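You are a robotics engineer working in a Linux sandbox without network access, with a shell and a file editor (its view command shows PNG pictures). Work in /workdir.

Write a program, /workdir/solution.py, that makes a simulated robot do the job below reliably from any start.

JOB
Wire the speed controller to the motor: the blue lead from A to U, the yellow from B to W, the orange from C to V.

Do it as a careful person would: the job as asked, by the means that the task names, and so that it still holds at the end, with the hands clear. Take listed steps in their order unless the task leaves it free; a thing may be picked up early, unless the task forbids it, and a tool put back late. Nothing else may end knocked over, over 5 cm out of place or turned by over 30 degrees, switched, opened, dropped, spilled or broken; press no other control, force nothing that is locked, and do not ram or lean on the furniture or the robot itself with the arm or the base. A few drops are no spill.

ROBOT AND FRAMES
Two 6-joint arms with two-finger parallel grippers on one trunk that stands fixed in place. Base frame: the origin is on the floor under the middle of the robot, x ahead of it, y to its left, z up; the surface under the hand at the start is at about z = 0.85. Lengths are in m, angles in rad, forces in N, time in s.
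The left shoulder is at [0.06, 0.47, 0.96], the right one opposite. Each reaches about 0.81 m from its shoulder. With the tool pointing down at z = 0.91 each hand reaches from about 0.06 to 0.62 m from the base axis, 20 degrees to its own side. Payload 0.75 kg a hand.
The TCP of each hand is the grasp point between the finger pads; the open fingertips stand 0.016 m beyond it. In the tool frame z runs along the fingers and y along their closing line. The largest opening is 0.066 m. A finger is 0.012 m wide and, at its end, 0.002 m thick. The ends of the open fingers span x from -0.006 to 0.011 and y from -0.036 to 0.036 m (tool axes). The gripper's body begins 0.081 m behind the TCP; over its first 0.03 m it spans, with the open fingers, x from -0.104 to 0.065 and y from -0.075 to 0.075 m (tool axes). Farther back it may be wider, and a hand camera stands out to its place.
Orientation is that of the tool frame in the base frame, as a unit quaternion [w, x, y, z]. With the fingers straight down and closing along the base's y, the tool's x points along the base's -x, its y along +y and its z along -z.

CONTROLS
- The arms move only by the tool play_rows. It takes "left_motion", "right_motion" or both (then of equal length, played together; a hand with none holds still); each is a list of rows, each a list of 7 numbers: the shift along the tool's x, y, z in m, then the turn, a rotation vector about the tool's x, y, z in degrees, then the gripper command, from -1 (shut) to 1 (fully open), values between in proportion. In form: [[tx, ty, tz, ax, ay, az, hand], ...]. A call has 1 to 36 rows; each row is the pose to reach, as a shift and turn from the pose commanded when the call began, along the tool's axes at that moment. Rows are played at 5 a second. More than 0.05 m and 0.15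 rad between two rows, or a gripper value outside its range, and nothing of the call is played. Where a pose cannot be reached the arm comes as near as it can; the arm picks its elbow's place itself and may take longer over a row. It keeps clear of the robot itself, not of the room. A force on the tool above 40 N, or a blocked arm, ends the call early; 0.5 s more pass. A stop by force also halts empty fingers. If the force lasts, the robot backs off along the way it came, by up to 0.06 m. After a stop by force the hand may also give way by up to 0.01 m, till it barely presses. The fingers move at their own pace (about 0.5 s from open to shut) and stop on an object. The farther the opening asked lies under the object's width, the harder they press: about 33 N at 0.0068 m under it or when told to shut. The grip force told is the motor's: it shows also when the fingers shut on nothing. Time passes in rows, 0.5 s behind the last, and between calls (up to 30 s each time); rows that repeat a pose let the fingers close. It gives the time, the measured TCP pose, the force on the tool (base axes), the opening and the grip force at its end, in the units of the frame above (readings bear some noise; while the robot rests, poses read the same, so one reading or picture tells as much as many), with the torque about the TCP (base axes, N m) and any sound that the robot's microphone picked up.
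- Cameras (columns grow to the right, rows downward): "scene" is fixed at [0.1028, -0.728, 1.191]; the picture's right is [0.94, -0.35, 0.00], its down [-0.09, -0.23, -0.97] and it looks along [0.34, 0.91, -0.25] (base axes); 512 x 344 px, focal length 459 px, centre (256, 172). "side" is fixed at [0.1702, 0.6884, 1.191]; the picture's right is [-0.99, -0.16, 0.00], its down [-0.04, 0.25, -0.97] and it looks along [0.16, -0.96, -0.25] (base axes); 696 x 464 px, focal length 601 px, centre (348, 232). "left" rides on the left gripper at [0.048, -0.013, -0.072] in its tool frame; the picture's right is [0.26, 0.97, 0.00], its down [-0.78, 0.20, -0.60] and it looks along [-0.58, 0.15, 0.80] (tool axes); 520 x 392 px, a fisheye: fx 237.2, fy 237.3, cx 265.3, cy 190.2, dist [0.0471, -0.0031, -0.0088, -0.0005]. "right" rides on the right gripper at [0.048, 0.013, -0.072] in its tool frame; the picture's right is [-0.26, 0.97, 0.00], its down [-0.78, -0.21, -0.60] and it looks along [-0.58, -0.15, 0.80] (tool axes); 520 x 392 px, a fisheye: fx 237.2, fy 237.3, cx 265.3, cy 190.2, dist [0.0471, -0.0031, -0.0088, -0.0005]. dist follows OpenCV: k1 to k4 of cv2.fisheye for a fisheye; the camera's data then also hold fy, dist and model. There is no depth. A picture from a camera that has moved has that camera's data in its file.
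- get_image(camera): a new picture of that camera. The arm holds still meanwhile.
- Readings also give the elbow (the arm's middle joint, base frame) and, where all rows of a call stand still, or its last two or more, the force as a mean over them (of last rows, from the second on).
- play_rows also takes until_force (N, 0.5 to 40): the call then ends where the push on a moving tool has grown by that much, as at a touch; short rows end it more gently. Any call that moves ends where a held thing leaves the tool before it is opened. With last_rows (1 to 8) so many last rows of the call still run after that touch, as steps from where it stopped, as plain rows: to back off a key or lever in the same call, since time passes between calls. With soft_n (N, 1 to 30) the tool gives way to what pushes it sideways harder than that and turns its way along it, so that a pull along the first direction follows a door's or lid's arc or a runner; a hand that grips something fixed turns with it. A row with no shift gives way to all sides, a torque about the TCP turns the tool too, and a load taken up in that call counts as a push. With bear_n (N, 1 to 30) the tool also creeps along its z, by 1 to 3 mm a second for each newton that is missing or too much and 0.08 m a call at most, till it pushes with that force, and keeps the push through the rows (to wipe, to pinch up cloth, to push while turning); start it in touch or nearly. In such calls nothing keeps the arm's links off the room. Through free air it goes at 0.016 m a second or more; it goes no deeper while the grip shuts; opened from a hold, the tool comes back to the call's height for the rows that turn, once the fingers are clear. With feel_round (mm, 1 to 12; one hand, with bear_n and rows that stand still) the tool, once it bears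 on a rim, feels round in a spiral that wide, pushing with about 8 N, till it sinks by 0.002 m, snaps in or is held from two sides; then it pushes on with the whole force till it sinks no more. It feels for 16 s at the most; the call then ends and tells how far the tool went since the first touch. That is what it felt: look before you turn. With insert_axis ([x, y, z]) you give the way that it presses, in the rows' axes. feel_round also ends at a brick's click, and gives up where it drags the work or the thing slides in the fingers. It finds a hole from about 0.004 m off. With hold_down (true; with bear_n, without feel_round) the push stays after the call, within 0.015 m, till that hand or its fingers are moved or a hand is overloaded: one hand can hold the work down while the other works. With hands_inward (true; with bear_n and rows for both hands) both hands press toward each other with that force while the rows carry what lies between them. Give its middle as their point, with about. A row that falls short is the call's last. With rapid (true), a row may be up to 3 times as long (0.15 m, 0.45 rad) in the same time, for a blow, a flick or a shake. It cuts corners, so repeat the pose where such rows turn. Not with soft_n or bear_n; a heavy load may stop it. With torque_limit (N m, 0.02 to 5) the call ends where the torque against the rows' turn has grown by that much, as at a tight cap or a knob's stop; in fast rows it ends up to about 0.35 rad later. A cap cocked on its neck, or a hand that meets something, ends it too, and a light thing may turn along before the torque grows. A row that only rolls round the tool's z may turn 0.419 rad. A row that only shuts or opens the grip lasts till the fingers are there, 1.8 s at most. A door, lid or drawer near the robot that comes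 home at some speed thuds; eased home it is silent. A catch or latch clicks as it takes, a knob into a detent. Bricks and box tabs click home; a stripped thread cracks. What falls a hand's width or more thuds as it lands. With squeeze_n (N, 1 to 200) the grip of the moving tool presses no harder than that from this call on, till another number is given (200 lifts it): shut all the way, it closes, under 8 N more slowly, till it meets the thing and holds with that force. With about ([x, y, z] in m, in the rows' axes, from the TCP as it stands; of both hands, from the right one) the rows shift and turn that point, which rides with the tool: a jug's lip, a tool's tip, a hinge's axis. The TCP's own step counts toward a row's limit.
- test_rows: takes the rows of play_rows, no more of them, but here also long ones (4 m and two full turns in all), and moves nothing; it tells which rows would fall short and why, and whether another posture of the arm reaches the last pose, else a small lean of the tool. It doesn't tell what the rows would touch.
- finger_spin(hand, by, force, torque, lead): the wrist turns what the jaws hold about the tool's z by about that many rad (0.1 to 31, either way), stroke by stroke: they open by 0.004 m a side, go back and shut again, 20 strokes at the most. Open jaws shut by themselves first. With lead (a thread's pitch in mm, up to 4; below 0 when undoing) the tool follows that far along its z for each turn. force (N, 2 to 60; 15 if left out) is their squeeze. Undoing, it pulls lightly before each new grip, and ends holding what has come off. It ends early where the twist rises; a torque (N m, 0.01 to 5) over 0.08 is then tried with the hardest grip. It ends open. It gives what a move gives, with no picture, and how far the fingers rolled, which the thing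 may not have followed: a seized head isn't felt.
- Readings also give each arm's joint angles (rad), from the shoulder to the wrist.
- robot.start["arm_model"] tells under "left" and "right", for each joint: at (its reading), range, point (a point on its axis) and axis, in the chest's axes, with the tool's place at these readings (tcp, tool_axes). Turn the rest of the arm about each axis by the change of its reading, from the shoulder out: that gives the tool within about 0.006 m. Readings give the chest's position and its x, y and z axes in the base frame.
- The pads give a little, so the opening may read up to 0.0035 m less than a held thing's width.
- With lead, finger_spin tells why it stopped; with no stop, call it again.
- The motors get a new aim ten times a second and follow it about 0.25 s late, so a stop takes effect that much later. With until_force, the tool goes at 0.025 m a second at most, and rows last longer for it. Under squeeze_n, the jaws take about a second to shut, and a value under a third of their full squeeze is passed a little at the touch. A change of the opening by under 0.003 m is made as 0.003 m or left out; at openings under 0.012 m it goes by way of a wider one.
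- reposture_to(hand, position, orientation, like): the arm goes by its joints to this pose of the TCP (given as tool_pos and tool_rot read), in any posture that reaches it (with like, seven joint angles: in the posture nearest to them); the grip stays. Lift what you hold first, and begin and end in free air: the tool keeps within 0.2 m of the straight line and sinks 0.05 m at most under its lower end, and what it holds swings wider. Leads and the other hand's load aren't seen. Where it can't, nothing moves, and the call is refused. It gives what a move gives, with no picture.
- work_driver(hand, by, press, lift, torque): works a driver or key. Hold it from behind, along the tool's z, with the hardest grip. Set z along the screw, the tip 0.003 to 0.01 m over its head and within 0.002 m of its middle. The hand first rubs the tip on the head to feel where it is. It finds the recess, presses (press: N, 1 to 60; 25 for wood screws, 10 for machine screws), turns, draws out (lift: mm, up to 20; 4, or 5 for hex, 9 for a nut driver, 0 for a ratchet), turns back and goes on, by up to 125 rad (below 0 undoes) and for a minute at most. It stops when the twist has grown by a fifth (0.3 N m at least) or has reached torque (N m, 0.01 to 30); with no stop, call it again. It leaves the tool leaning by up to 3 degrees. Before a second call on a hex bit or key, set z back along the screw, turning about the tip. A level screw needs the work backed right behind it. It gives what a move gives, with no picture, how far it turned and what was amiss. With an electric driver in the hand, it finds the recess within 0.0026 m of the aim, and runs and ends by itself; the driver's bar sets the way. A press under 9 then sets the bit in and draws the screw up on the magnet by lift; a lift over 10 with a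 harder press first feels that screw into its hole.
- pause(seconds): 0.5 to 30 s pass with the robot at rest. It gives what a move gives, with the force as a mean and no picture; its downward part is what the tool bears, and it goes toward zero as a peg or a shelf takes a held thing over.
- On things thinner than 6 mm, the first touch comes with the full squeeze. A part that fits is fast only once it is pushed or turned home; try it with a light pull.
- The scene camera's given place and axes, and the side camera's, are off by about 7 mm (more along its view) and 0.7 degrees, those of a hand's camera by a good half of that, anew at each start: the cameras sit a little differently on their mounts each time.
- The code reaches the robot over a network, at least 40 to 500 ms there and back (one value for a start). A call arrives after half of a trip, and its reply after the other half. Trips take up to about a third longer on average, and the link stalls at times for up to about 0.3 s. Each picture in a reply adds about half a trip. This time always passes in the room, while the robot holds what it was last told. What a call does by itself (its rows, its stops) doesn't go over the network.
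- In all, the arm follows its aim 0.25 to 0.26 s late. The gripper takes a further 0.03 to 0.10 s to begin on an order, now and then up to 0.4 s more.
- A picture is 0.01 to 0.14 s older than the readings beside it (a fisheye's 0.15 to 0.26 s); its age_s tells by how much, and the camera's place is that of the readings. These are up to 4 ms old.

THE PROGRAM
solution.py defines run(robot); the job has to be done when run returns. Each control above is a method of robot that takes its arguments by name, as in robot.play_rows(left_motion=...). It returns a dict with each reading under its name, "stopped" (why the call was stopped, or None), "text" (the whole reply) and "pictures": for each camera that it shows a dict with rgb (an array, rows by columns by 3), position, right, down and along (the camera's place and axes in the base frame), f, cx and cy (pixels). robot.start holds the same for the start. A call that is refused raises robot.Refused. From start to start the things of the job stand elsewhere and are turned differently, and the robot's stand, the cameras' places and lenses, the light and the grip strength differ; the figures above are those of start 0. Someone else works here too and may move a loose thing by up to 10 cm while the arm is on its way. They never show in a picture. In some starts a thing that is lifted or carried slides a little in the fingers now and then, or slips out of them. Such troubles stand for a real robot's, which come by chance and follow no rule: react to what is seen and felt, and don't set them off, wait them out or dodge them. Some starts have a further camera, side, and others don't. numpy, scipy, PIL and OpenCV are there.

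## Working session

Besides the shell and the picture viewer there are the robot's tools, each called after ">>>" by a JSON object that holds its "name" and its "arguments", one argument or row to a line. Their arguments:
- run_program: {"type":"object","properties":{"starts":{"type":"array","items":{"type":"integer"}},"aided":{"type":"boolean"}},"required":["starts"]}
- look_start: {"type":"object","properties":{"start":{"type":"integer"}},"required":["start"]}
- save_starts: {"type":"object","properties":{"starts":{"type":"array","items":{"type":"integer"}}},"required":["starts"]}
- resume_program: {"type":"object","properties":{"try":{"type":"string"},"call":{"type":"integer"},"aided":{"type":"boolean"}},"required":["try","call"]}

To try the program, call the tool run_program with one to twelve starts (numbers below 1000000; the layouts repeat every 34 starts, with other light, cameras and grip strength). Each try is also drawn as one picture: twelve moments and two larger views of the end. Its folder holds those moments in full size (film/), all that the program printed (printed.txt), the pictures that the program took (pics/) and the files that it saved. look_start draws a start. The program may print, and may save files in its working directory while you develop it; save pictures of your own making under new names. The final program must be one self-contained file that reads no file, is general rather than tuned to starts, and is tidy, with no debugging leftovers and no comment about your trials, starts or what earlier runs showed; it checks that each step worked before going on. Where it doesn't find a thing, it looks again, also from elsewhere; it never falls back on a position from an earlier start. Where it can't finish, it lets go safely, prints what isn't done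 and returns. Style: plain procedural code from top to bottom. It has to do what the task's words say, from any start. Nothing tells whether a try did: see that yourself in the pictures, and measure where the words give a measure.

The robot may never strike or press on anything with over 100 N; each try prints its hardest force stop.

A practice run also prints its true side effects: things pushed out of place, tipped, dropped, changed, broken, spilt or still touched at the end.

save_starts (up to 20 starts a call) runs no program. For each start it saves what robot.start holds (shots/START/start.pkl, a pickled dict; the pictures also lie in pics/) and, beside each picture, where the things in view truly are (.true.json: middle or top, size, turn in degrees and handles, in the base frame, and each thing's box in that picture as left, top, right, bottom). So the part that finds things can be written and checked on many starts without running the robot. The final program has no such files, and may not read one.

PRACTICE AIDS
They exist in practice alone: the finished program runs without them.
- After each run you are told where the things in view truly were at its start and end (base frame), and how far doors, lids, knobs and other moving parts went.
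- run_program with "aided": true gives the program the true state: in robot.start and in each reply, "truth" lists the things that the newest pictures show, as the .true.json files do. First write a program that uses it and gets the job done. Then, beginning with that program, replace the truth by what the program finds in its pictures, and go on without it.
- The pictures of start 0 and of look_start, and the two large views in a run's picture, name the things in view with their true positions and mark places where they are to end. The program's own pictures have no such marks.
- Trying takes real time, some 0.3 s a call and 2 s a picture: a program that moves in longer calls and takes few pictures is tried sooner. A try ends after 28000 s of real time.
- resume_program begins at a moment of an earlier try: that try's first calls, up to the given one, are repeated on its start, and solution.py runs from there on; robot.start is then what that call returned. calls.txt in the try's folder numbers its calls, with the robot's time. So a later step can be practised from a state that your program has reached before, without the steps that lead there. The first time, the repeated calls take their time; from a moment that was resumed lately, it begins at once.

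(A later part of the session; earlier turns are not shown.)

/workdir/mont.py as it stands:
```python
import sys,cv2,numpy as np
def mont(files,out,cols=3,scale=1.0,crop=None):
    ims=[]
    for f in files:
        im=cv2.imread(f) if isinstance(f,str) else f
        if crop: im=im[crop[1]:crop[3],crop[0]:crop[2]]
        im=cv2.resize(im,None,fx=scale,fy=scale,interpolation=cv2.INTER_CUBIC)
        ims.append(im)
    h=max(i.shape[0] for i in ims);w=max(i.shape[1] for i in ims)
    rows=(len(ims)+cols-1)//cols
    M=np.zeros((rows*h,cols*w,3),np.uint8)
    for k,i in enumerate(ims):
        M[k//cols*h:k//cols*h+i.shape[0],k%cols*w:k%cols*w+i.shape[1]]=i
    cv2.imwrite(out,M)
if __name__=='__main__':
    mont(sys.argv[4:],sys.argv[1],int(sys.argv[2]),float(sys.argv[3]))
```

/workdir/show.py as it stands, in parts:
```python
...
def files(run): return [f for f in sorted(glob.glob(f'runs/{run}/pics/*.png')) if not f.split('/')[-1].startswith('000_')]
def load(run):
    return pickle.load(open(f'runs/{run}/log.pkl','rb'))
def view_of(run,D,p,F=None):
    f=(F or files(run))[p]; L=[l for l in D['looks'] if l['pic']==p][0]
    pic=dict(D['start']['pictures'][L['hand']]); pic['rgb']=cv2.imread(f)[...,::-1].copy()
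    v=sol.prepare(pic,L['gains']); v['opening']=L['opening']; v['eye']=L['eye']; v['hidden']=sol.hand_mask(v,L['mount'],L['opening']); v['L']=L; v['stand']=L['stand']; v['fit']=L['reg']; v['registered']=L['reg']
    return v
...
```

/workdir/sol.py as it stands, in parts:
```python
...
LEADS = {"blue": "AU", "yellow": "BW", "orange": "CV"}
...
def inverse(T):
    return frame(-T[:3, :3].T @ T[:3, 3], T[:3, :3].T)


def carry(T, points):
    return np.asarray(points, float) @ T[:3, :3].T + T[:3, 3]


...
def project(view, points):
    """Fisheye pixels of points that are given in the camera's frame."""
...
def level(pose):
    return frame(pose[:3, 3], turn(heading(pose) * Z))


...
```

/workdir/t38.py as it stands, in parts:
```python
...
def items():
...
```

View /workdir/v/b.png

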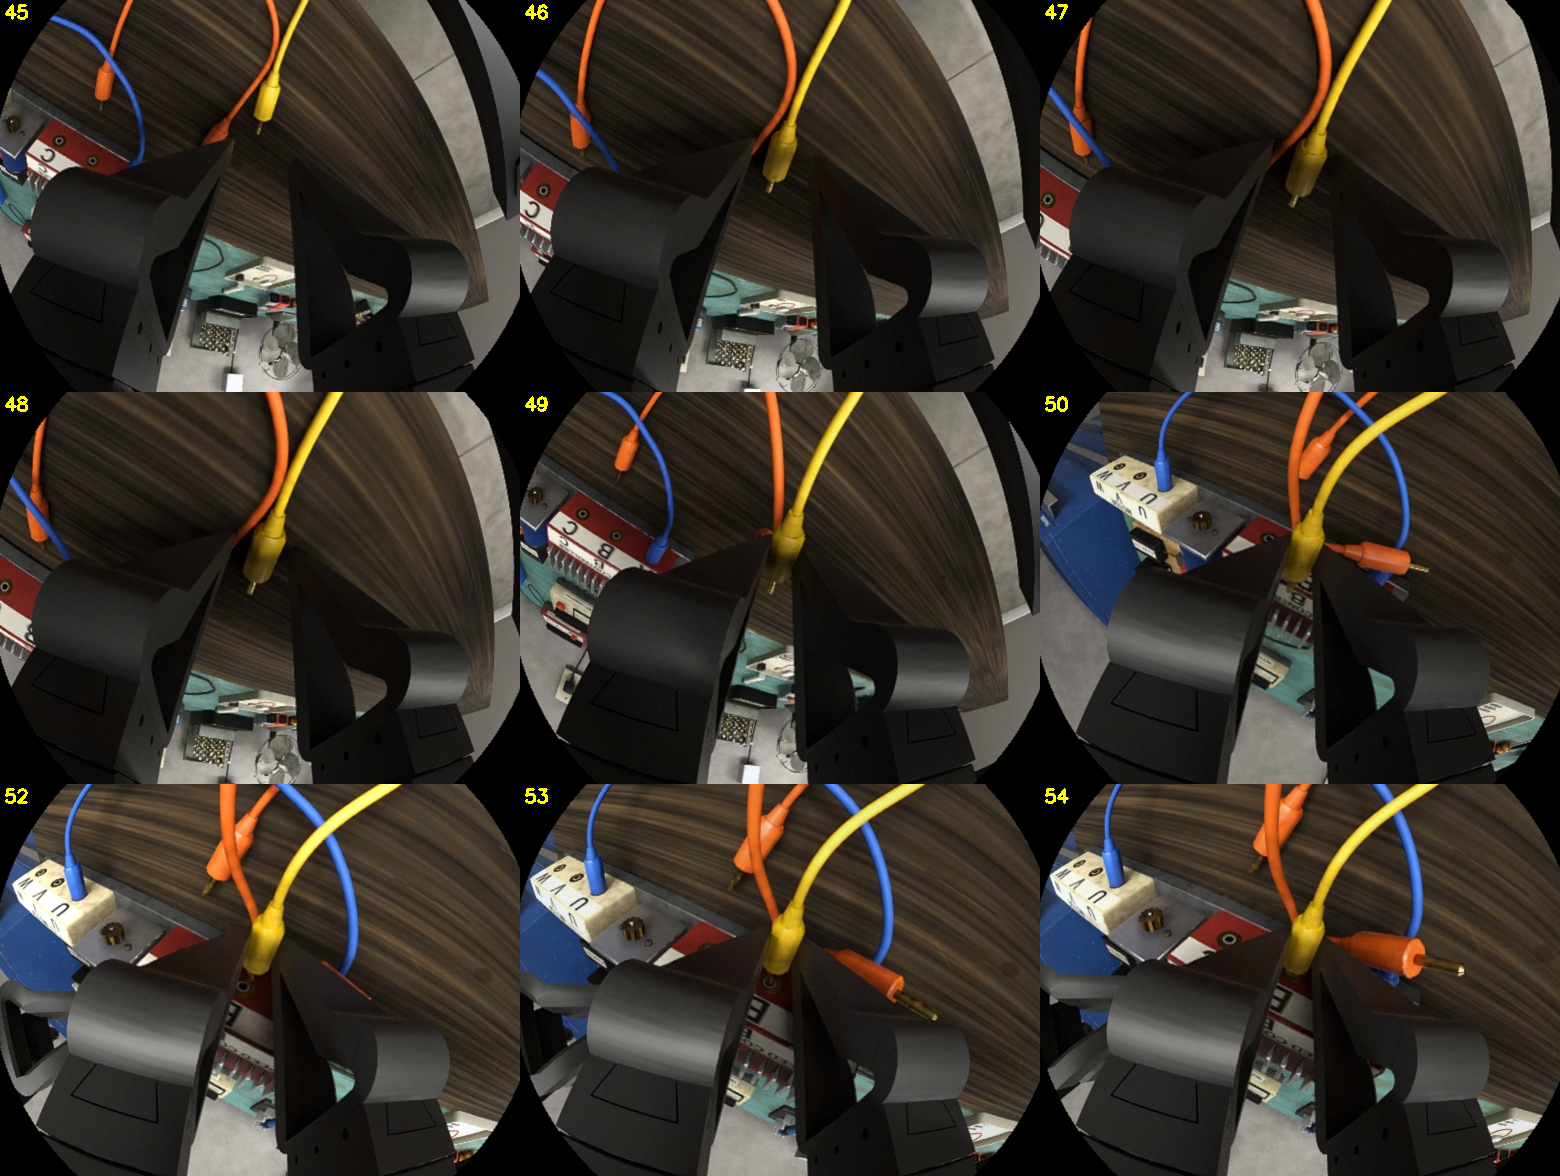

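View /workdir/v/a.png

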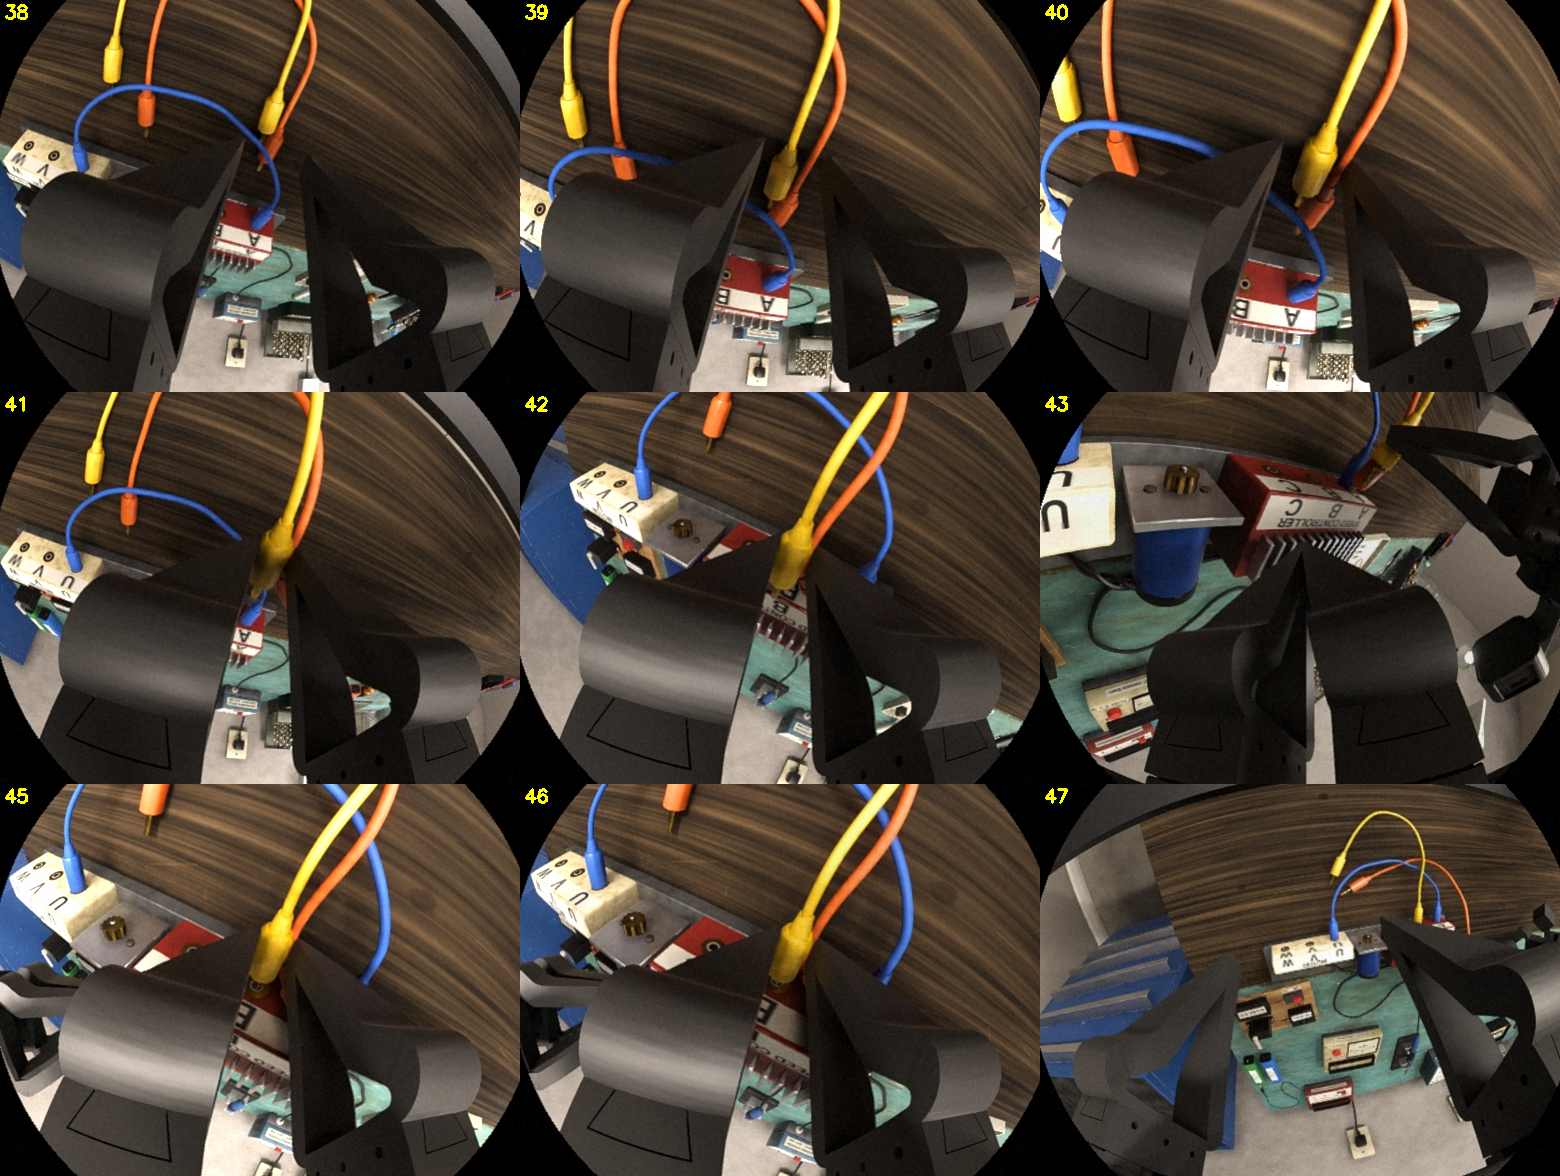

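```bash
cd /workdir && cat src/e_arms.py src/d_plugs.py
```

```text
# ------------------------------------------------------------------ arms
# The readings come from the motors, so a Kalman filter tracks what they leave out: for each arm the offsets of the
# joints and of the tool and the joints' slack, and with them the stand's place and heading.

JOINTS = [0, 1, 3, 4, 5, 6]
STIFFNESS = np.array([85.0, 320, 240, 70, 150, 10])
LAG_RISING = np.array([-0.004, 0.003, 0.002, -0.004, -0.006, -0.005])
LAG_FALLING = np.array([0.004, 0.028, 0.018, 0.004, 0.006, 0.005])
SLACK = np.array([0.002, 0.003, 0.003, 0.01, 0.012, 0.01])
ARM_ERRORS = variances([0.01, 0.015, 0.02, 0.04, 0.04, 0.04], [0.003] * 3, [0.025] * 3, SLACK)
FULL_OPENING, MOST_BEND = 0.066, 0.12
HAND_SPHERES = np.array([[0, 0, 0.008, 0.013], [-0.004, 0, -0.015, 0.022], [-0.008, 0, -0.048, 0.036],
                         [-0.012, -0.055, -0.095, 0.027], [-0.012, 0.055, -0.095, 0.027], [-0.01, 0, -0.1, 0.04],
                         [0, 0, -0.15, 0.04], [-0.078, 0, -0.115, 0.033], [0.05, 0, -0.078, 0.022]])


def read_pose(reading, hand):
    w, x, y, z = reading[hand + "_tool_rot"]
    return frame(reading[hand + "_tool_pos"], Rotation.from_quat([x, y, z, w]).as_matrix())


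def new_arm(start, hand, first_state):
    model, pose = start["arm_model"][hand], read_pose(start, hand)
    arm = {"hand": hand, "side": 1 if hand == "left" else -1, "states": first_state + np.arange(18),
           "chest": frame(start["chest position"], Rotation.from_matrix(np.transpose(start["chest axes"])).as_matrix()),
           "rest": frame(model["tcp"], Rotation.from_matrix(np.transpose(model["tool_axes"])).as_matrix()),
           "at": np.array(model["at"])[JOINTS], "range": np.array(model["range"])[JOINTS],
           "points": np.array(model["point"])[JOINTS], "axes": unit(np.array(model["axis"])[JOINTS]),
           "mount": inverse(pose) @ camera_pose(start["pictures"][hand]), "gains": np.ones(3),
           "lags": np.array([LAG_RISING, LAG_FALLING]), "opening": start[hand + "_grip_width"], "asked": FULL_OPENING}
    arm["q"] = read_joints(arm, start)
    arm["aim"] = arm["q"] - arm["lags"].mean(0)
    arm["command"] = kinematics(arm, arm["aim"])[0]
    return arm


def kinematics(arm, q):
    """The tool's pose, its Jacobian and the joints' places."""
    T, points, axes = arm["chest"], np.empty((6, 3)), np.empty((6, 3))
    for j, (point, axis) in enumerate(zip(arm["points"], arm["axes"])):
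        points[j], axes[j] = carry(T, point), T[:3, :3] @ axis
        R = turn(axis * (q[j] - arm["at"][j]))
        T = T @ frame(point - R @ point, R)
    T = T @ arm["rest"]
    return T, np.vstack([np.cross(axes, T[:3, 3] - points).T, axes.T]), points


def inverse_kinematics(arm, goal, q):
    for _ in range(25):
        T, J, _ = kinematics(arm, q)
        error = np.r_[goal[:3, 3] - T[:3, 3], turn_vector(goal[:3, :3] @ T[:3, :3].T)]
        if np.abs(error).max() < 1e-6:
            return q
        step = J.T @ np.linalg.solve(J @ J.T + 1e-6 * np.eye(6), error)
        q = q + step * min(1, 0.5 / np.abs(step).max())
    return None


def tool_pose(cell, arm, q=None, state=None):
    """Where the tool truly is at the joint readings q."""
    errors = (cell["state"] if state is None else state)[arm["states"]]
    return nudged(kinematics(arm, (arm["q"] if q is None else q) + errors[:6] + errors[12:])[0], errors[6:12])


def stand_pose(cell, state=None):
    x, y, angle = (cell["state"] if state is None else state)[:3]
    return frame((x, y, BENCH), turn(angle * Z))


def joints_for(cell, arm, goal, seed=None, margin=1.0):
    """Joint readings that put the tool truly at goal, well inside the arm's reach, or None."""
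    errors = cell["state"][arm["states"]]
    goal = goal @ inverse(nudged(np.eye(4), errors[6:12]))
    if seed is None:
        x, y = goal[:2, 3] - carry(arm["chest"], arm["points"][0])[:2]
        swing, yaw = np.arctan2(y, x), heading(goal) + np.pi
        seed = np.array([-arm["side"] * swing, 0.4, 1.2, 0, 1.5, arm["side"] * (yaw - swing)])
    q = inverse_kinematics(arm, goal, seed)
    if q is None:
        return None
    q = (q - errors[:6] - errors[12:] + np.pi) % (2 * np.pi) - np.pi
    inside = (q > arm["range"][:, 0] + 0.15 * margin).all() and (q < arm["range"][:, 1] - 0.15 * margin).all()
    return q if inside and q[2] > 0.15 + 0.3 * margin and q[4] > 0.15 + 0.2 * margin and abs(q[3]) < 1.9 else None


def hand_axes(yaw, tilt, roll):
    """Fingers down and closing across the heading yaw; tilt swings them forward and roll to the left."""
    return turn(yaw * Z) @ turn(roll * X) @ turn((np.pi - tilt) * Y)


def other_arm(cell, arm):
    return cell["arms"][arm["side"] > 0]


def hand_spheres(cell, arm, q):
    """Centres and radii of balls that cover the hand and the forearm."""
    elbow, wrist = kinematics(arm, q)[2][[2, 4]]
    centres = np.vstack([carry(tool_pose(cell, arm, q), HAND_SPHERES[:, :3]), between(wrist, elbow, 6)])
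    return centres, np.r_[HAND_SPHERES[:, 3], [0.045] * 6]


def gap_between(spheres, others):
    (a, a_radii), (b, b_radii) = spheres, others
    return (np.linalg.norm(a[:, None] - b, axis=2) - a_radii[:, None] - b_radii).min()


def loosen(cell, arm, amount):
    """After a move or a load, less is known of the joints' slack."""
    slack, kept = arm["states"][12:], np.exp(-amount / 0.4)
    cell["state"][slack] *= kept
    cell["covariance"][slack] *= kept
    cell["covariance"][:, slack] *= kept
    cell["covariance"][slack, slack] += (1 - kept ** 2) * SLACK ** 2


def read_joints(arm, reading):
    """The joint readings, refined by the finer reading of the tool's position."""
    q = np.array(reading[arm["hand"] + "_joint angles"])[JOINTS]
    T, J, _ = kinematics(arm, q)
    error = reading[arm["hand"] + "_tool_pos"] - T[:3, 3]
    return q + J[:3].T @ np.linalg.solve(J[:3] @ J[:3].T + 0.005 * np.eye(3), error)


def take_reading(cell, reading):
    """Keeps what a reply tells. A stop leaves both arms commanded to where they are."""
    cell["heard"] += str(reading.get("heard", ""))
    for arm in cell["arms"]:
        q = read_joints(arm, reading)
        loosen(cell, arm, np.abs(q - arm["q"]).max())
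        arm["q"], arm["opening"] = q, reading[arm["hand"] + "_grip_width"]
        arm["load"] = np.r_[reading[arm["hand"] + "_force"], reading[arm["hand"] + "_ft_torque"]]
        if reading["stopped"]:
            arm["aim"], arm["command"] = q, read_pose(reading, arm["hand"])


def play(cell, arm, aims):
    """Commands joint aims, one a row; tells whether all were played."""
    grip = float(np.clip(2 * arm["asked"] / FULL_OPENING - 1, -1, 1))
    for first in range(0, len(aims), 36):
        poses = [kinematics(arm, aim)[0] for aim in aims[first:first + 36]]
        steps = [offset(arm["command"], pose) for pose in poses]
        rows = [[*map(float, step[:3]), *map(float, np.degrees(step[3:])), grip] for step in steps]
        try:
            reading = cell["robot"].play_rows(**{arm["hand"] + "_motion": rows})
        except cell["robot"].Refused:
            return False
        take_reading(cell, reading)
        if reading["stopped"] or "out of reach" in reading["text"]:
            arm["aim"], arm["command"] = arm["q"], read_pose(reading, arm["hand"])
            return False
        arm["aim"], arm["command"] = aims[first + len(poses) - 1], poses[-1]
    return True


def aims_along(arm, path):
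    """Joint aims that take the readings along this path, leading each joint by its friction and sag."""
    aims, last, aim = [], arm["q"], arm["aim"]
    for q in path:
        moving = np.abs(q - last) > 0.0004
        goal = np.where(moving, q - np.where(q > last, *arm["lags"]), aim)
        change = np.abs(offset(kinematics(arm, aim)[0], kinematics(arm, goal)[0]))
        count = int(max(np.linalg.norm(change[:3]) / 0.045, np.linalg.norm(change[3:]) / 0.135)) + 1
        aims += list(between(aim, goal, count + 1)[1:])
        last, aim = np.where(moving, q, last), goal
    return aims


def path_to(cell, arm, start, goal, pace):
    """Joint readings from start to goal, with the tool on a straight line, easing in and out."""
    a, b = tool_pose(cell, arm, start), tool_pose(cell, arm, goal)
    length = max(np.linalg.norm(b[:3, 3] - a[:3, 3]) / pace, np.abs(goal - start).max() / (4 * pace))
    path = []
    for share in np.sin(np.linspace(0, np.pi / 2, int(1.3 * length) + 2)[1:-1]) ** 1.5:
        q = start + share * (goal - start)
        straight = frame(a[:3, 3] + share * (b[:3, 3] - a[:3, 3]), tool_pose(cell, arm, q)[:3, :3])
        better = joints_for(cell, arm, straight, q, margin=0)
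        path.append(q if better is None else better)
    return path + [goal]


def move(cell, arm, *goals, pace=0.03, free=True):
    """Takes the tool through these poses; tells whether it went all the way. Free moves teach the joints' lags."""
    path, before = [arm["q"]], arm["q"]
    for goal in goals:
        q = joints_for(cell, arm, goal, margin=0)
        if q is None:
            return False
        path += path_to(cell, arm, path[-1], q, pace)
    aims = aims_along(arm, path[1:])
    if not play(cell, arm, aims + aims[-1:]):
        return False
    last_leg = path[-1] - path[max(0, len(path) - 3)]
    for j in np.flatnonzero((np.abs(last_leg) > 0.001) & free):
        way = int(last_leg[j] < 0)
        surprise = np.clip(arm["q"][j] - arm["aim"][j] - arm["lags"][way, j], -0.012, 0.012)
        arm["lags"][way, j] += 0.45 * surprise
        arm["lags"][1 - way, j] += 0.15 * surprise * (abs(arm["q"][j] - before[j]) > 0.02)
    return True


def set_opening(cell, arm, opening):
    arm["asked"] = opening
    play(cell, arm, [arm["aim"]] * 3)


def reposture(cell, arm, goal):
    """A free move by the joints, after which the commanded pose is known again; tells whether it was made."""
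    q = joints_for(cell, arm, goal)
    if q is None:
        return False
    aim = q - arm["lags"].mean(0)
    command = kinematics(arm, aim)[0]
    x, y, z, w = map(float, Rotation.from_matrix(command[:3, :3]).as_quat())
    like = [float(angle) for angle in np.insert(aim, 2, 0)]
    try:
        reading = cell["robot"].reposture_to(hand=arm["hand"], position=command[:3, 3].tolist(),
                                             orientation=[w, x, y, z], like=like)
    except cell["robot"].Refused:
        return False
    arm["aim"], arm["command"] = aim, command
    take_reading(cell, reading)
    return True


def lean(cell, arm, force, path=None):
    """Bends the soft joints so that the fingertips push with this force, at rest or along a path of close readings.

    The joints' friction is led along the path, or else along the force."""
    path = np.array([arm["q"]] if path is None else path)
    T, J, _ = kinematics(arm, path[0])
    bend = np.clip(J.T @ np.r_[force, np.cross(0.016 * T[:3, 2], force)] / STIFFNESS, -MOST_BEND, MOST_BEND)
    steps, giving = np.diff([arm["q"], *path], axis=0), np.linalg.solve(J, np.r_[unit(force), 0, 0, 0])
    rising = np.where(np.abs(steps) > 0.0004, steps > 0, np.clip(0.5 + giving, 0, 1))
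    aims = path + bend - rising * arm["lags"][0] - (1 - rising) * arm["lags"][1]
    aims = np.clip(aims, arm["range"][:, 0] + 0.1, arm["range"][:, 1] - 0.1)
    way = offset(arm["command"], kinematics(arm, aims[0])[0])
    count = int(max(np.linalg.norm(way[:3]) / 0.01, np.linalg.norm(way[3:]) / 0.1)) + 2
    loosen(cell, arm, 0.15)
    return play(cell, arm, [*between(arm["aim"], aims[0], count)[1:-1], *aims, aims[-1]])


def glide(cell, arm, force, goals):
    """Takes the tool through these close poses, one a row, while it pushes with this force."""
    path = [joints_for(cell, arm, goal, arm["q"], margin=0) for goal in goals]
    return all(q is not None for q in path) and lean(cell, arm, force, path)


def within_reach(cell, arm, pose):
    """This pose, drawn toward the arm's shoulder as far as it takes to reach it."""
    inward = unit((carry(arm["chest"], arm["points"][0]) - pose[:3, 3]) * (1, 1, 0))
    for distance in np.arange(0, 0.2, 0.01):
        if joints_for(cell, arm, shifted(pose, distance * inward), margin=0.4) is not None:
            return shifted(pose, distance * inward)
    return pose


# ------------------------------------------------------------------ plugs
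# A plug's frame: origin in the middle of the shoulder that meets the socket, x along the pin.

PIN, BODY, RADIUS = 0.015, 0.0242, 0.00625
CONE, CONE_WIDE, CONE_NARROW = 0.0093, 0.0045, 0.0027


def plug_outline(eye):
    """Points of the plug's outline as seen from eye, with the outline's direction and outward side at each."""
    facing, distance = np.arctan2(eye[2], eye[1]), np.hypot(eye[1], eye[2])
    ring = lambda angle: np.array([0, np.cos(facing + angle), np.sin(facing + angle)])
    rows = []
    for side in (-1, 1):
        for x0, r0, x1, r1, count in ((0, RADIUS, -BODY, RADIUS, 12), (-BODY, CONE_WIDE, -BODY - CONE, CONE_NARROW, 4)):
            grazing = ring(side * np.arccos(np.clip((r0 + (r1 - r0) / (x1 - x0) * (eye[0] - x0)) / distance, -1, 1)))
            a, b = x0 * X + r0 * grazing, x1 * X + r1 * grazing
            rows += [(*p, *unit(b - a), *grazing) for p in between(a, b, count, 0.35 if x0 else 0.06, 0.92)]
        for x, outward, angles in ((0, X, (0.1, 0.3, 0.5, 0.7, 0.9, 1.1)), (-BODY, -X, (0.95, 1.15))):
            for angle in angles:
                angle = side * (np.pi - angle if (eye[0] - x) * outward[0] > 0 else angle)
                rows.append((*(x * X + RADIUS * ring(angle)), *ring(angle + np.pi / 2), *outward))
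    return np.split(np.array(rows), 3, 1)


def match_plug(view, colour, plug, reach):
    """Rows that tie the plug's outline to the picture; its colour has to show inside them, in light or in shadow."""
    T = inverse(view["eye"]) @ plug
    contrast, brightness = view["colour"] @ np.float32(CONTRASTS[colour]), view["colour"].max(2)
    near = ramp(-np.linalg.norm(T[:3, 3]), -0.2, -0.12)
    field = contrast / (near * (brightness - 0.6) + 1)
    rows = match_edges(unmasked(view), T, *plug_outline(inverse(T)[:3, 3]), field, reach, 0.035)
    inside = rows[:, 5:7] - 2.5 * rows[:, 3:5]
    pure = sample(contrast, inside) > 0.02 + PURITY[colour] * sample(brightness, inside)
    return rows[pure | (sample(view[colour], inside) > 0.5)]


def fit_plug(view, colour, guess, prior, x=np.zeros(6)):
    """The plug's pose from its outline, and the share of points that agree."""
    for reach in (6, 4, 2.5, 2):
        rows = match_plug(view, colour, nudged(guess, x), reach)
        residuals = lambda x: misfit(view, inverse(view["eye"]) @ nudged(guess, x), rows) / 0.7
        x, _ = least_squares(residuals, x, prior, reach / 1.4)
    return nudged(guess, x), (np.abs(residuals(x)) < 1.5).sum() / 48


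def slide_plug(view, colour, guess, prior, x=np.zeros(6)):
    """As fit_plug, but a poor fit is also tried from further back and ahead, as the sides fit anywhere along it."""
    best = fit_plug(view, colour, guess, prior, x)
    for slide in (-0.005, -0.009, 0.005):
        if best[1] < 0.75:
            other = fit_plug(view, colour, guess, prior, x + (slide, 0, 0, 0, 0, 0))
            best = other if other[1] > best[1] + 0.12 else best
    return best


def lattice(xs, ys):
    return np.array([(x, y, 0) for x in xs for y in ys]) / 1000


# Points at which a plug's colour shows, on its body and its tail, and at which it doesn't, beside it and ahead of it.
ON_BODY, ON_TAIL = lattice((-3, -7.5, -12, -16.5, -21), (-4, 4)), lattice((-27, -31, -35, -39), (0,))
BESIDE = np.vstack([lattice((-4, -12, -20), (-10.5, 10.5)), lattice((-31, -37), (-7, 7))])
AHEAD = lattice((4, 9, 14), (-3, 0, 3))
LYING = variances(0.004, 0.004, 0.002, 1e-4, 0.04, 0.15)
MAP_CELL, MAP_CORNER, MAP_SHAPE = 0.001, np.array([0.08, -0.45]), (620, 1150)


def plug_scores(view, colour, poses):
    """How much each of these poses looks like a plug, 1 at best. A cord is too thin, and it goes on ahead."""
    poses = inverse(view["eye"]) @ poses
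    body, tail, beside, ahead = (patch_values(view, view[colour], poses, points)
                                 for points in (ON_BODY, ON_TAIL, BESIDE, AHEAD))
    wide, goes_on = body.reshape(-1, 5, 2).min(2).mean(1), ahead.reshape(-1, 3, 3).max(2).min(1)
    return wide * (0.6 + 0.4 * tail.mean(1)) - 0.5 * beside.mean(1) - 0.3 * goes_on - 0.1 * ahead.mean(1)


def hidden_share(view, plug):
    """How much of a plug's outline the hand hides."""
    return sample(view["hidden"], project(view, carry(inverse(view["eye"]) @ plug, BESIDE)), 1).mean()


def bench_pixels(view, height):
    """For each cell of the bench's map, the pixel that shows the point at this height above it."""
    cells = np.stack(np.indices(MAP_SHAPE, np.float32), -1) * np.float32(MAP_CELL) + np.float32(MAP_CORNER)
    T = inverse(view["eye"]).astype(np.float32)
    return project(view, cells @ T[:3, :2].T + np.float32(carry(T, (0, 0, BENCH + height)))).astype(np.float32)


def lying_plugs(view, colour):
    """What might be plugs of this colour lying on the bench, as (pose, quality); a clear one has a quality near 1.

    A broad patch of the colour is something else."""
    grid = np.meshgrid(np.arange(-8, 9, 2) / 1000, np.arange(-8, 9, 2) / 1000, np.arange(0, 6.28, 0.13))
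    trials = frames(np.insert(np.stack(grid, -1).reshape(-1, 3), [2, 2, 2], 0, 1)) @ frame(BODY / 2 * X)
    shown = cv2.remap(view[colour] * (1 - view["hidden"]), bench_pixels(view, RADIUS), None, cv2.INTER_LINEAR)
    alone = ramp(-cv2.blur(shown, (71, 71)), -0.42, -0.25)
    blobs, found = alone * blur(cv2.erode(shown, disc(7)), 4), []
    peaks = np.argwhere((blobs == cv2.dilate(blobs, np.ones((13, 13)))) & (blobs > 0.15))
    for peak in sorted(peaks, key=lambda peak: -blobs[tuple(peak)])[:14]:
        poses = frame((*(MAP_CORNER + MAP_CELL * peak), BENCH + RADIUS)) @ trials
        scores = plug_scores(view, colour, poses)
        if scores.max() > 0.3:
            pose, share = fit_plug(view, colour, poses[scores.argmax()], LYING)
            found.append((pose, alone[tuple(peak)] * share * scores.max() * (1 - hidden_share(view, pose)) ** 2))
    return found
```

```bash
cd /workdir && cat rec.py; cat src/f_looking.py | sed -n 1,140p
```

```text
"""dev harness: records calls, looks and notes"""
import pickle,time,traceback,sys,numpy as np
import sol
np.set_printoptions(linewidth=220,precision=1,suppress=True)
D=dict(calls=[],looks=[],notes=[],npic=0,cells=[])
LIMIT=1400
OUT=open('trace.txt','w')
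class Rec:
    def __init__(s,robot): s.r=robot; s.start=robot.start; s.Refused=robot.Refused; D['start']={k:v for k,v in robot.start.items()}
    def __getattr__(s,n):
        f=getattr(s.r,n)
        def g(**k):
            if D.get('time',0)>LIMIT: raise TimeoutError()
            r=f(**k); keep={a:b for a,b in r.items() if a!='pictures'}
            if n=='get_image': D['npic']+=1; D['truth']=r.get('truth')
            elif 'time' in r: D['time']=r['time']
            D['calls'].append((n,k,keep))
            if 'feel_round' in k: say('      feel',k['bear_n'],[v for a,v in r.items() if 'first touch' in a],[v for a,v in r.items() if 'mean force' in a],r.get('heard'),(r.get('stopped') or 'NOT STOPPED')[28:90])
            elif r.get('stopped') or r.get('heard') not in (None,'snap') or 'out of reach' in r.get('text',''): say('   !!',n,r.get('stopped'),r.get('heard'),[l for l in r['text'].split('\n') if 'reach' in l or 'short' in l][:2])
            return r
        return g
def say(*a): print(f"[{len(D['calls'])} p{D['npic']-1} {D.get('time',0):.0f}s]",*a,file=OUT,flush=True)
def wrap(name,after=None,before=None):
    if not hasattr(sol,name): return
    f=getattr(sol,name)
    def g(*a,**k):
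        if before: before(*a,**k)
        r=f(*a,**k)
        if after: after(r,*a,**k)
        return r
    setattr(sol,name,g)
C={}
def rel(p):
    if p is None: return None
    T=sol.inverse(sol.stand_pose(C['cell']))@p
    return f"({T[0,3]*1000:.0f},{T[1,3]*1000:.0f},{T[2,3]*1000:.0f} {np.degrees(sol.heading(T)):.0f}d)"
def on_look(v,cell,arm,*a,**k):
    if 'st' in C and np.abs(C['st']-cell['state'][:3]).max()>0.012 and np.abs(C['st']-cell['state'][:3])[:2].max()>0.008 and D['cells']: say('      STAND JUMP',(cell['state'][:3]-C['st'])*1000)
    C['st']=cell['state'][:3].copy()
    C['cell']=cell
    D['looks'].append(dict(pic=D['npic']-1,call=len(D['calls']),hand=arm['hand'],eye=v['eye'].copy(),stand=sol.stand_pose(cell),reg=v['fit'],share=v.get('share'),possible=v.get('possible'),surprise=v.get('surprise'),slid=v.get('slid'),
        mount=arm['mount'].copy(),gains=arm['gains'].copy(),opening=arm['opening'],q=arm['q'].copy(),state=cell['state'].copy(),cov=cell['covariance'].copy(),truth=D.get('truth'),plugged=dict(cell['plugged']),fits=[],by=sys._getframe(2).f_code.co_name))
    v['index']=len(D['looks'])-1
def on_fit_stand(r,v,*a): v['share'],v['possible'],v['surprise']=r[2]/max(r[3],1),r[3],0
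wrap('fit_stand',on_fit_stand)
def on_register(r,cell,arm,v):
    if not r and v['possible']>25 and sys._getframe(2).f_code.co_name=='look': say('      unreg',arm['hand'][0],'%.2f/%d s%d'%(v['share'],v['possible'],v['surprise']))
def on_fit(r,v,colour,*a,**k):
    C['share']=r[1] if a[1] is not sol.TIPPED else C['share']
    if 'index' in v: D['looks'][v['index']]['fits'].append((colour,r[0],r[1]))
def on_slide(r,v,colour,*a,**k):
    C['share']=r[1]
    if 'index' in v:
        f=D['looks'][v['index']]['fits']
        if r[1]>f[0][2]+0.1: say('      slid %.2f>%.2f %.0fmm'%(f[0][2],r[1],1000*sol.offset(f[0][1],r[0])[0]))
        f[:]=[(colour,r[0],r[1])]
def on_play(r,cell,arm,aims):
    C['cell']=cell
    D['notes'].append(dict(call=len(D['calls']),hand=arm['hand'],q=arm['q'].copy(),aim=arm['aim'].copy(),lags=arm['lags'].copy(),tool=sol.tool_pose(cell,arm),stopped=r))
def keep_cell(cell,views,colour):
    import copy
    D['cells'].append((len(D['calls']),colour,[v.get('index') for v in views],copy.deepcopy({k:v for k,v in cell.items() if k!='robot'})))
def pre_check(cell,views):
    C['before']=set(cell['plugged']); keep_cell(cell,views,'')
def on_check(r,cell,views):
    say('SURVEY',''.join(cell['plugged']),'stand',cell['state'][:3]*1000,*(['CHANGED',C['before']^set(cell['plugged'])] if C['before']!=set(cell['plugged']) else []),*([r] if r else []))
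def fmt(g): return None if g is None else tuple(round(float(v),2) if np.isscalar(v) else fmt(v) for v in g)
wrap('look',on_look); wrap('fit_plug',on_fit); wrap('slide_plug',on_slide); wrap('play',on_play); wrap('register',on_register)
wrap('next_step',lambda r,*a: r or say('NOTHING TO TRY'))
wrap('check_sockets',on_check,pre_check)
wrap('calibrate_camera',lambda r,c,a: say('camera',a['hand'],a['gains']*100))
wrap('find_stand',lambda r,c: say('find_stand',r,c['state'][:3]*1000))
wrap('find_plugs',lambda r,c,v,col: say('  ',col,*map(rel,r),*(['EXTRA VIEWS',len(v)] if len(v)>2 else [])))
wrap('is_free',lambda r,v,col,p: r or say('  covered',rel(p)))
wrap('plan_insertion',lambda r,c,n: r or say('  no plan',n))
wrap('pick',lambda r,c,a,col,p,g: r or say('    PICK FAILED'),lambda c,a,col,p,g: say('  pick',a['hand'][0],rel(p),fmt(g[:2]),'run-up %d'%(1000*sol.run_up(c,p))))
wrap('refind_plug',lambda r,v,col,g,s: r is not None or say('      refind failed',s,round(float(C['share']),2)))
wrap('see_held',lambda r,c,a,col,v: (r and abs(sol.offset(a['taken'],a['held'])[4])<0.12) or say('      pitched' if r else '      not held',round(float(C['share']),2),a['opening'],'pitch %.2f'%-sol.offset(a['taken'],a['held'])[4]))
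wrap('set_down',None,lambda c,a,p: say('  set down',rel(p@a['held'])))
wrap('insert',lambda r,c,a,col,n,*x: say('    seated' if n in c['plugged'] else '    NOT SEATED'),lambda c,a,col,n,roll,spot: say('  insert',n,round(roll,2),fmt(spot)))
wrap('press_stand',lambda r,c,a,s: say('      press',r,a['load'][:3],sol.carry(sol.inverse(sol.stand_pose(c))@sol.tool_pose(c,a),sol.TIP_BACK)*1000))
def true_tip(c,a,n):
    L=D['looks'][-1]
    if not L['truth'] or not L['fits']: return ''
    col=L['fits'][-1][0]; st=truth('motor test stand'); t=truth(col+' plug',(sol.tool_pose(c,a)@a['held'])[:3,3])
    if not st or not t: return ''
    S=sol.frame(np.array(st['centre'])*[1,1,0]+[0,0,0.85],sol.turn(np.radians(st['yaw']+90)*sol.Z))@sol.frame(-0.032*sol.X)
    ax=sol.turn(np.radians(t['yaw']+90)*sol.Z)@sol.turn(-np.radians(t['tilt']-90)*sol.Y)@sol.X
    return (sol.carry(sol.inverse(S),np.array(t['centre'])+0.0243*ax)-sol.SOCKETS[n])*1000
wrap('pin_offset',lambda r,c,a,n: sys._getframe(2).f_code.co_name=='enter' and say('      tip',r*1000,true_tip(c,a,n),'sh %.2f'%C['share'],D['looks'][-1]['possible'],a['load'][:3]))
def on_push(r,c,a,*x):
    k=C['k0']; N=[n for n in D['notes'] if n['call']>k]; t0=C['t0']; S=sol.stand_pose(c)[:3,:3]
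    say('      push','snap' in c['heard'],*[f"{((n['tool'][:3,3]-t0)@S*1000)[0]:.1f}F{'%d,%d,%d'%tuple(np.round(np.array(D['calls'][n['call']-1][2][a['hand']+'_force'])@S))}" for n in N],'helper',(sol.tool_pose(c,sol.other_arm(c,a))[:3,3]-C['h0'])@S*1000)
def pre_push(c,a,*x): C['h0']=sol.tool_pose(c,sol.other_arm(c,a))[:3,3]; C['k0']=len(D['calls']); C['t0']=sol.tool_pose(c,a)[:3,3]
wrap('push',on_push,pre_push)
wrap('push_home',lambda r,*a: r or say('      NOT INSIDE'))
wrap('seat_gap',lambda r,v,col,n: (v['eye'][2,3]<1.1 or np.isnan(r)) and say('      gap',n,round(r*1000,1),'close' if v['eye'][2,3]<1.1 else ''))
wrap('move',lambda r,c,a,*g,**k: r or say('      move failed',a['hand'],rel(g[-1]),sys._getframe(2).f_code.co_name))
wrap('draw_out',lambda r,*a: say('  drawn',r),lambda c,col,p: say('  DRAW OUT',rel(p)))
wrap('shove',None,lambda c,n,*a: say('  SHOVE',n))
wrap('set_opening',lambda r,c,a,o: o==0 and not 0.0095<a['opening']<0.012 and say('      shut on',a['opening']))
def truth(name,near=None):
    t=[t for t in D.get('truth') or [] if t['name']==name]
    if not t: return None
    return min(t,key=lambda t:0 if near is None else np.linalg.norm(np.array(t['centre'])-near))
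def main(robot,f):
    t=time.time(); c=time.process_time()
    try: f(Rec(robot))
    except Exception: traceback.print_exc(file=OUT); print('CRASH')
    say('real',round(time.time()-t),'cpu',round(time.process_time()-c))
    pickle.dump(D,open('log.pkl','wb')); OUT.close()
# ------------------------------------------------------------------ looking

WALL_TINT, BRISK, GOOD_FIT = np.array([1.04, 1, 0.92]), 0.043, 0.68


def take_picture(cell, arm):
    view = prepare(cell["robot"].get_image(camera=arm["hand"])["pictures"][arm["hand"]], arm["gains"])
    view["opening"], view["eye"] = arm["opening"], tool_pose(cell, arm) @ arm["mount"]
    view["hidden"] = hand_mask(view, arm["mount"], arm["opening"])
    return view


def calibrate_camera(cell, arm):
    """Shows the fingers against the wall, to learn the camera's seat on the hand and its colour cast."""
    best = 0.4, arm["mount"], arm["gains"]
    for across, tilt in ((0.2, 1.15), (0.15, 1.25), (0.3, 1.05)):
        facing_wall = frame((0.38, arm["side"] * across, BENCH + 0.28), hand_axes(0, tilt, 0))
        if best[0] < GOOD_MOUNT and reposture(cell, arm, facing_wall):
            views = []
            for opening in (0.014, FULL_OPENING):
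                set_opening(cell, arm, opening)
                views.append(unmasked(take_picture(cell, arm)))
            mount, agreement = fit_mount(views, arm["mount"])
            wall = np.median(views[-1]["colour"][230:320, 225:295].reshape(-1, 3), 0)
            if agreement > best[0]:
                best = agreement, mount, np.clip(wall[1] / wall * WALL_TINT, 0.75, 1.35)
    _, arm["mount"], arm["gains"] = best


def seen_stand(cell, arm, state):
    return inverse(tool_pose(cell, arm, state=state) @ arm["mount"]) @ stand_pose(cell, state)


def register(cell, arm, view):
    """Fits the stand in this view and, if it is there, updates the filter; gives the share of points that fit, or 0."""
    state, covariance = cell["state"], cell["covariance"]
    guess = seen_stand(cell, arm, state)
    H = slopes(lambda s: offset(guess, seen_stand(cell, arm, s)), state)
    prior = H @ covariance @ H.T + variances([1e-4] * 6)
    starts, vague = [np.zeros(6)], np.sqrt(np.trace(prior[:3, :3])) > 0.008
    if vague:
        score = lambda x, smooth: stand_scores(view, guess @ frames(x), smooth)
        found, _ = search(score, prior, (4000, 2000, 1500, 1000, 800))
        starts = [found + (0, aside, 0, 0, 0, 0) for aside in (0, -0.008, 0.008)]
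    fits = [fit_stand(view, guess, 2 * prior, start, cell["plugged"]) for start in starts]
    x, posterior, agreeing, possible = max(fits, key=lambda fit: fit[2] - 0.3 * fit[3])
    view["stand gone"] = agreeing < 0.25 * possible
    enough = max(20, 0.55 * possible) if vague else max(8, 0.45 * possible)
    if agreeing < enough or x @ np.linalg.solve(prior + posterior, x) > 60:
        return 0
    gain = covariance @ H.T @ np.linalg.inv(prior)
    for _ in range(3):
        state = state + gain @ (x - offset(guess, seen_stand(cell, arm, state)))
    kept = prior @ np.linalg.inv(prior + posterior) @ posterior
    cell["state"], cell["covariance"] = state, covariance - gain @ (prior - kept) @ gain.T
    cell["evidence"] = agreeing
    return agreeing / max(possible, agreeing)


def unsettle_stand(cell, shift, angle):
    cell["covariance"][:3, :3] += variances(shift, shift, angle)


def belief(cell):
    """A copy of the cell whose filter can be changed on trial."""
    return dict(cell, state=cell["state"].copy(), covariance=cell["covariance"].copy())


def search_stand(cell, arm, view):
    """Looks for the stand all over the bench in this view; gives what register gives."""
    grid = np.meshgrid(np.arange(0.25, 0.68, 0.008), np.arange(-0.3, 0.36, 0.008), np.arange(-0.6, 0.61, 0.1))
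    grid = np.stack(grid, -1).reshape(-1, 3)
    poses = frames(np.insert(grid, [2, 2, 2], [BENCH, 0, 0], 1))
    scores = np.hstack([stand_scores(view, inverse(view["eye"]) @ part, 3) for part in np.array_split(poses, 12)])
    cell["state"][:3] = grid[scores.argmax()]
    cell["covariance"][:3], cell["covariance"][:, :3] = 0, 0
    unsettle_stand(cell, 0.015, 0.08)
    return register(cell, arm, view) if scores.max() > 0.15 else 0


def look(cell, arm, wary=False):
    """A picture from this hand, with the camera's true pose as far as the stand in it tells.

    A wary look also tries whether the stand fits better somewhere near, as it may have been moved."""
    view, moved = take_picture(cell, arm), belief(cell)
    view["fit"] = register(cell, arm, view)
    fit = search_stand(moved, arm, view) if wary and view["fit"] < 0.93 else 0
    jump = apart(stand_pose(moved), stand_pose(cell))
    better = fit > view["fit"] + (0.06 if jump > 0.015 else 0.2)
    if better and jump < 0.14 and (not view["fit"] or moved["evidence"] >= cell["evidence"]):
        view["fit"], cell["state"], cell["covariance"] = fit, moved["state"], moved["covariance"]
    view["eye"], view["stand"] = tool_pose(cell, arm) @ arm["mount"], stand_pose(cell)
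    return view


def rise(cell, arm, height=0.16):
    """Takes the tool straight up to this height over the bench, where no cord stays on the fingers."""
    tool = tool_pose(cell, arm)
    if tool[2, 3] < BENCH + height - 0.015:
        above = shifted(tool, (BENCH + height - tool[2, 3]) * Z)
        move(cell, arm, within_reach(cell, arm, above), pace=0.025, free=False)


def stand_aside(cell, arm):
    rest = frame((0.31, arm["side"] * 0.33, BENCH + 0.22), hand_axes(0, 0.1, 0))
    if apart(tool_pose(cell, arm), rest) > 0.03:
        rise(cell, arm)
        move(cell, arm, rest, pace=BRISK)


def look_from(cell, arm, pose):
    """A look from this pose with the fingers wide open."""
    rise(cell, arm)
    arm["asked"] = FULL_OPENING
    move(cell, arm, within_reach(cell, arm, pose), pace=BRISK)
    return look(cell, arm, wary=True)


def look_closely(cell, arm):
    """Tells whether this hand sees the stand well from close by."""
    stand_aside(cell, other_arm(cell, arm))
    close = frame((-0.06, arm["side"] * 0.06, 0.12), hand_axes(0, 0.42, -arm["side"] * 0.3))
    return look_from(cell, arm, stand_pose(cell) @ close)["fit"] > 0.55


def find_stand(cell):
    """Searches for the stand from several places and confirms it from close by with each hand."""
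    for (ahead, across), arm in product(((0.34, 0.05), (0.42, 0.1), (0.27, 0.0)), cell["arms"]):
        kept = belief(cell)
        stand_aside(cell, other_arm(cell, arm))
        rise(cell, arm)
        arm["asked"] = FULL_OPENING
        outlook = frame((ahead, arm["side"] * across, BENCH + 0.23), hand_axes(0, 0.25, -arm["side"] * 0.25))
        move(cell, arm, outlook, pace=BRISK)
        if search_stand(cell, arm, take_picture(cell, arm)) and all(
                look_closely(cell, hand) for hand in (arm, other_arm(cell, arm))):
            return True
        cell["state"], cell["covariance"] = kept["state"], kept["covariance"]
    return False
```

```bash
cd /workdir && grep -n "def patch_values" -A8 src/*.py | cut -c1-150; grep -n "def prepare" -A28 src/b_pictures.py | cut -c1-150; grep -n "TIP_BACK\b.*=" src/*.py; grep -n "def finger_points" -A6 src/*.py
cat > t70.py <<'EOF'
"""t70.py PREFIX...: neighbours beside plugs in straddle looks -> /tmp/nb.pkl"""
import sys,glob,pickle,numpy as np,cv2,show,sol
from sol import *
out=[]
gx,gy=np.meshgrid(np.arange(0.025,-0.07,-0.0005),np.arange(0.035,-0.035,-0.0005),indexing='ij')
for pre in sys.argv[1:]:
  for d in sorted(glob.glob('runs/'+pre+'*')):
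    run=d[5:]; D=show.load(run); F=show.files(run)
    if len(F)<D['npic']: continue
    k=0
    for i,L in enumerate(D['looks']):
        k=k+1 if L['by']=='straddle' else 0
        if not k or not L['fits']: continue
        col,pose,share=L['fits'][-1]
        v=show.view_of(run,D,L['pic'],F)
        P=np.stack([gx,gy,0*gx-0.003],-1); px=project(v,carry(inverse(v['eye'])@level(pose),P)).astype(np.float32)
        rm=lambda a: cv2.remap(np.float32(a),px,None,cv2.INTER_LINEAR)
        out.append(dict(run=run,pic=L['pic'],k=k,col=col,share=share,plugged=L['plugged'],hidden=rm(v['hidden']),im=rm(np.clip(v['colour']**0.8*255,0,255)).astype(np.uint8),**{c:rm(v[c]).astype(np.float16) for c in LEADS}))
pickle.dump(out,open('/tmp/nb.pkl','wb')); print(len(out))
EOF
time python3 t70.py 023 024 025 026 027
```

```text
src/c_stand.py:39:def patch_values(view, field, poses, points):
src/c_stand.py-40-    """The field at these points for each of many poses, nought where they are hidden."""
src/c_stand.py-41-    poses, points = poses.astype(np.float32), points.astype(np.float32)
src/c_stand.py-42-    pixels = project(view, points @ poses[:, :3, :3].transpose(0, 2, 1) + poses[:, None, :3, 3])
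src/c_stand.py-43-    return cv2.remap(field * (1 - view["hidden"]), pixels.astype(np.float32), None, cv2.INTER_LINEAR)
src/c_stand.py-44-
src/c_stand.py-45-
src/c_stand.py-46-def stand_scores(view, poses, smooth):
src/c_stand.py-47-    """How well the stand's colours fit at each pose in the camera: 1 for a perfect view of all of it."""
49:def prepare(picture, gains):
50-    """A picture together with the colour maps that the searches use."""
51-    view = dict(picture)
52-    rgb = blur(picture["rgb"], 0.6) * np.float32(gains) / 255
53-    hue, saturation, value = cv2.split(cv2.cvtColor(rgb, cv2.COLOR_RGB2HSV))
54-    hue, dim, maps = (hue + 60) % 360 - 60, ramp(value, 0.1, 0.2), {}
55-    for name, (low, high) in HUES.items():
56-        tinted = ramp(hue, low - 3, low + 3) * ramp(-hue, -high - 3, -high + 3)
57-        lit = tinted * ramp(saturation, 0.45, 0.6) * (dim if name == "red" else ramp(value, 0.28, 0.48))
58-        shaded = tinted * ramp(saturation + 0.27 * (name == "blue"), 0.62, 0.72) * dim
59-        gleaming = tinted * ramp(saturation, 0.2, 0.3) * ramp(value, 0.7, 0.85) * cv2.dilate(lit, disc(5))
60-        view[name] = maps[name] = np.maximum.reduce([lit, shaded, gleaming])
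61-    for colour in LEADS:
62-        # A lead ends where its colour has fallen to half, and it goes on underneath where another one crosses it.
63-        contrast = rgb @ np.float32(CONTRASTS[colour])
64-        bare = maps[colour] * ramp(contrast / np.maximum(cv2.dilate(contrast, disc(5)), 0.01), 0.4, 0.7)
65-        others = cv2.dilate(np.maximum.reduce([maps[other] for other in LEADS if other != colour]), disc(5))
66-        bridged = cv2.morphologyEx(maps[colour], cv2.MORPH_CLOSE, disc(23))
67-        view[colour] = np.maximum(bare, 0.85 * np.minimum(others, bridged))
68-    warm = ramp(rgb[..., 0] - rgb[..., 2], -0.12, -0.04)
69-    view["pale"] = ramp(rgb.min(2), 0.2, 0.36) * warm * ramp(-saturation, -0.62, -0.5)
70-    view["colour"], view["hidden"] = rgb, np.zeros(hue.shape, np.float32)
71-    return view
72-
73-
74-def unmasked(view):
75-    return dict(view, hidden=0 * view["hidden"])
76-
77-
src/b_pictures.py:8:TIP_BACK, TIP_FRONT = np.array([0.0051, 0.0006, 0.0218]), np.array([-0.0042, -0.0001, 0.0193])
src/b_pictures.py:78:def finger_points(points, side, opening):
src/b_pictures.py-79-    return (np.asarray(points, float) + opening / 2 * Y) * (1, side, 1)
src/b_pictures.py-80-
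src/b_pictures.py-81-
src/b_pictures.py-82-def hand_mask(view, mount, opening):
src/b_pictures.py-83-    """The pixels that show the hand itself or lie outside the lens."""
src/b_pictures.py-84-    rows, columns = np.indices(view["hidden"].shape)
1550
real	1m58.877s
user	1m50.916s
sys	0m3.744s
```

```bash
cd /workdir && cat > t71.py <<'EOF'
import pickle,numpy as np,cv2,sol
from mont import mont
O=pickle.load(open('/tmp/nb.pkl','rb'))
gx,gy=np.meshgrid(np.arange(0.025,-0.07,-0.0005),np.arange(0.035,-0.035,-0.0005),indexing='ij')
R=[]
for o in O:
    if o['k']!=2: continue
    loose=[c for c,n in sol.LEADS.items() if c!=o['col'] and not all(a in o['plugged'] for a in n)]
    if not loose: continue
    f=np.maximum.reduce([o[c].astype(np.float32) for c in loose])*(1-o['hidden'])
    m=[f[(gx>-0.028)&(gx<0)&(s*gy>0.006)&(s*gy<0.016)].mean() for s in (1,-1)]
    R.append((max(m),m,o))
R.sort(key=lambda r:-r[0]); print(len(R),np.round([r[0] for r in R[:30]],2))
ims=[]
for a,m,o in R[:20]:
    im=o['im'][...,::-1].copy(); cv2.putText(im,f"{o['run'][1:3]}/{o['run'][9:]} p{o['pic']}",(2,12),0,0.4,(255,255,255),1); cv2.putText(im,"%.2f %.2f"%tuple(m),(2,185),0,0.4,(255,255,255),1); ims.append(im)
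mont(ims,'v/a.png',10)
EOF
python3 t71.py
```

```text
272 [0.43 0.42 0.41 0.4  0.27 0.24 0.22 0.21 0.21 0.2  0.2  0.16 0.13 0.1
 0.08 0.08 0.07 0.07 0.05 0.04 0.02 0.02 0.02 0.02 0.02 0.01 0.01 0.01
 0.01 0.01]
```

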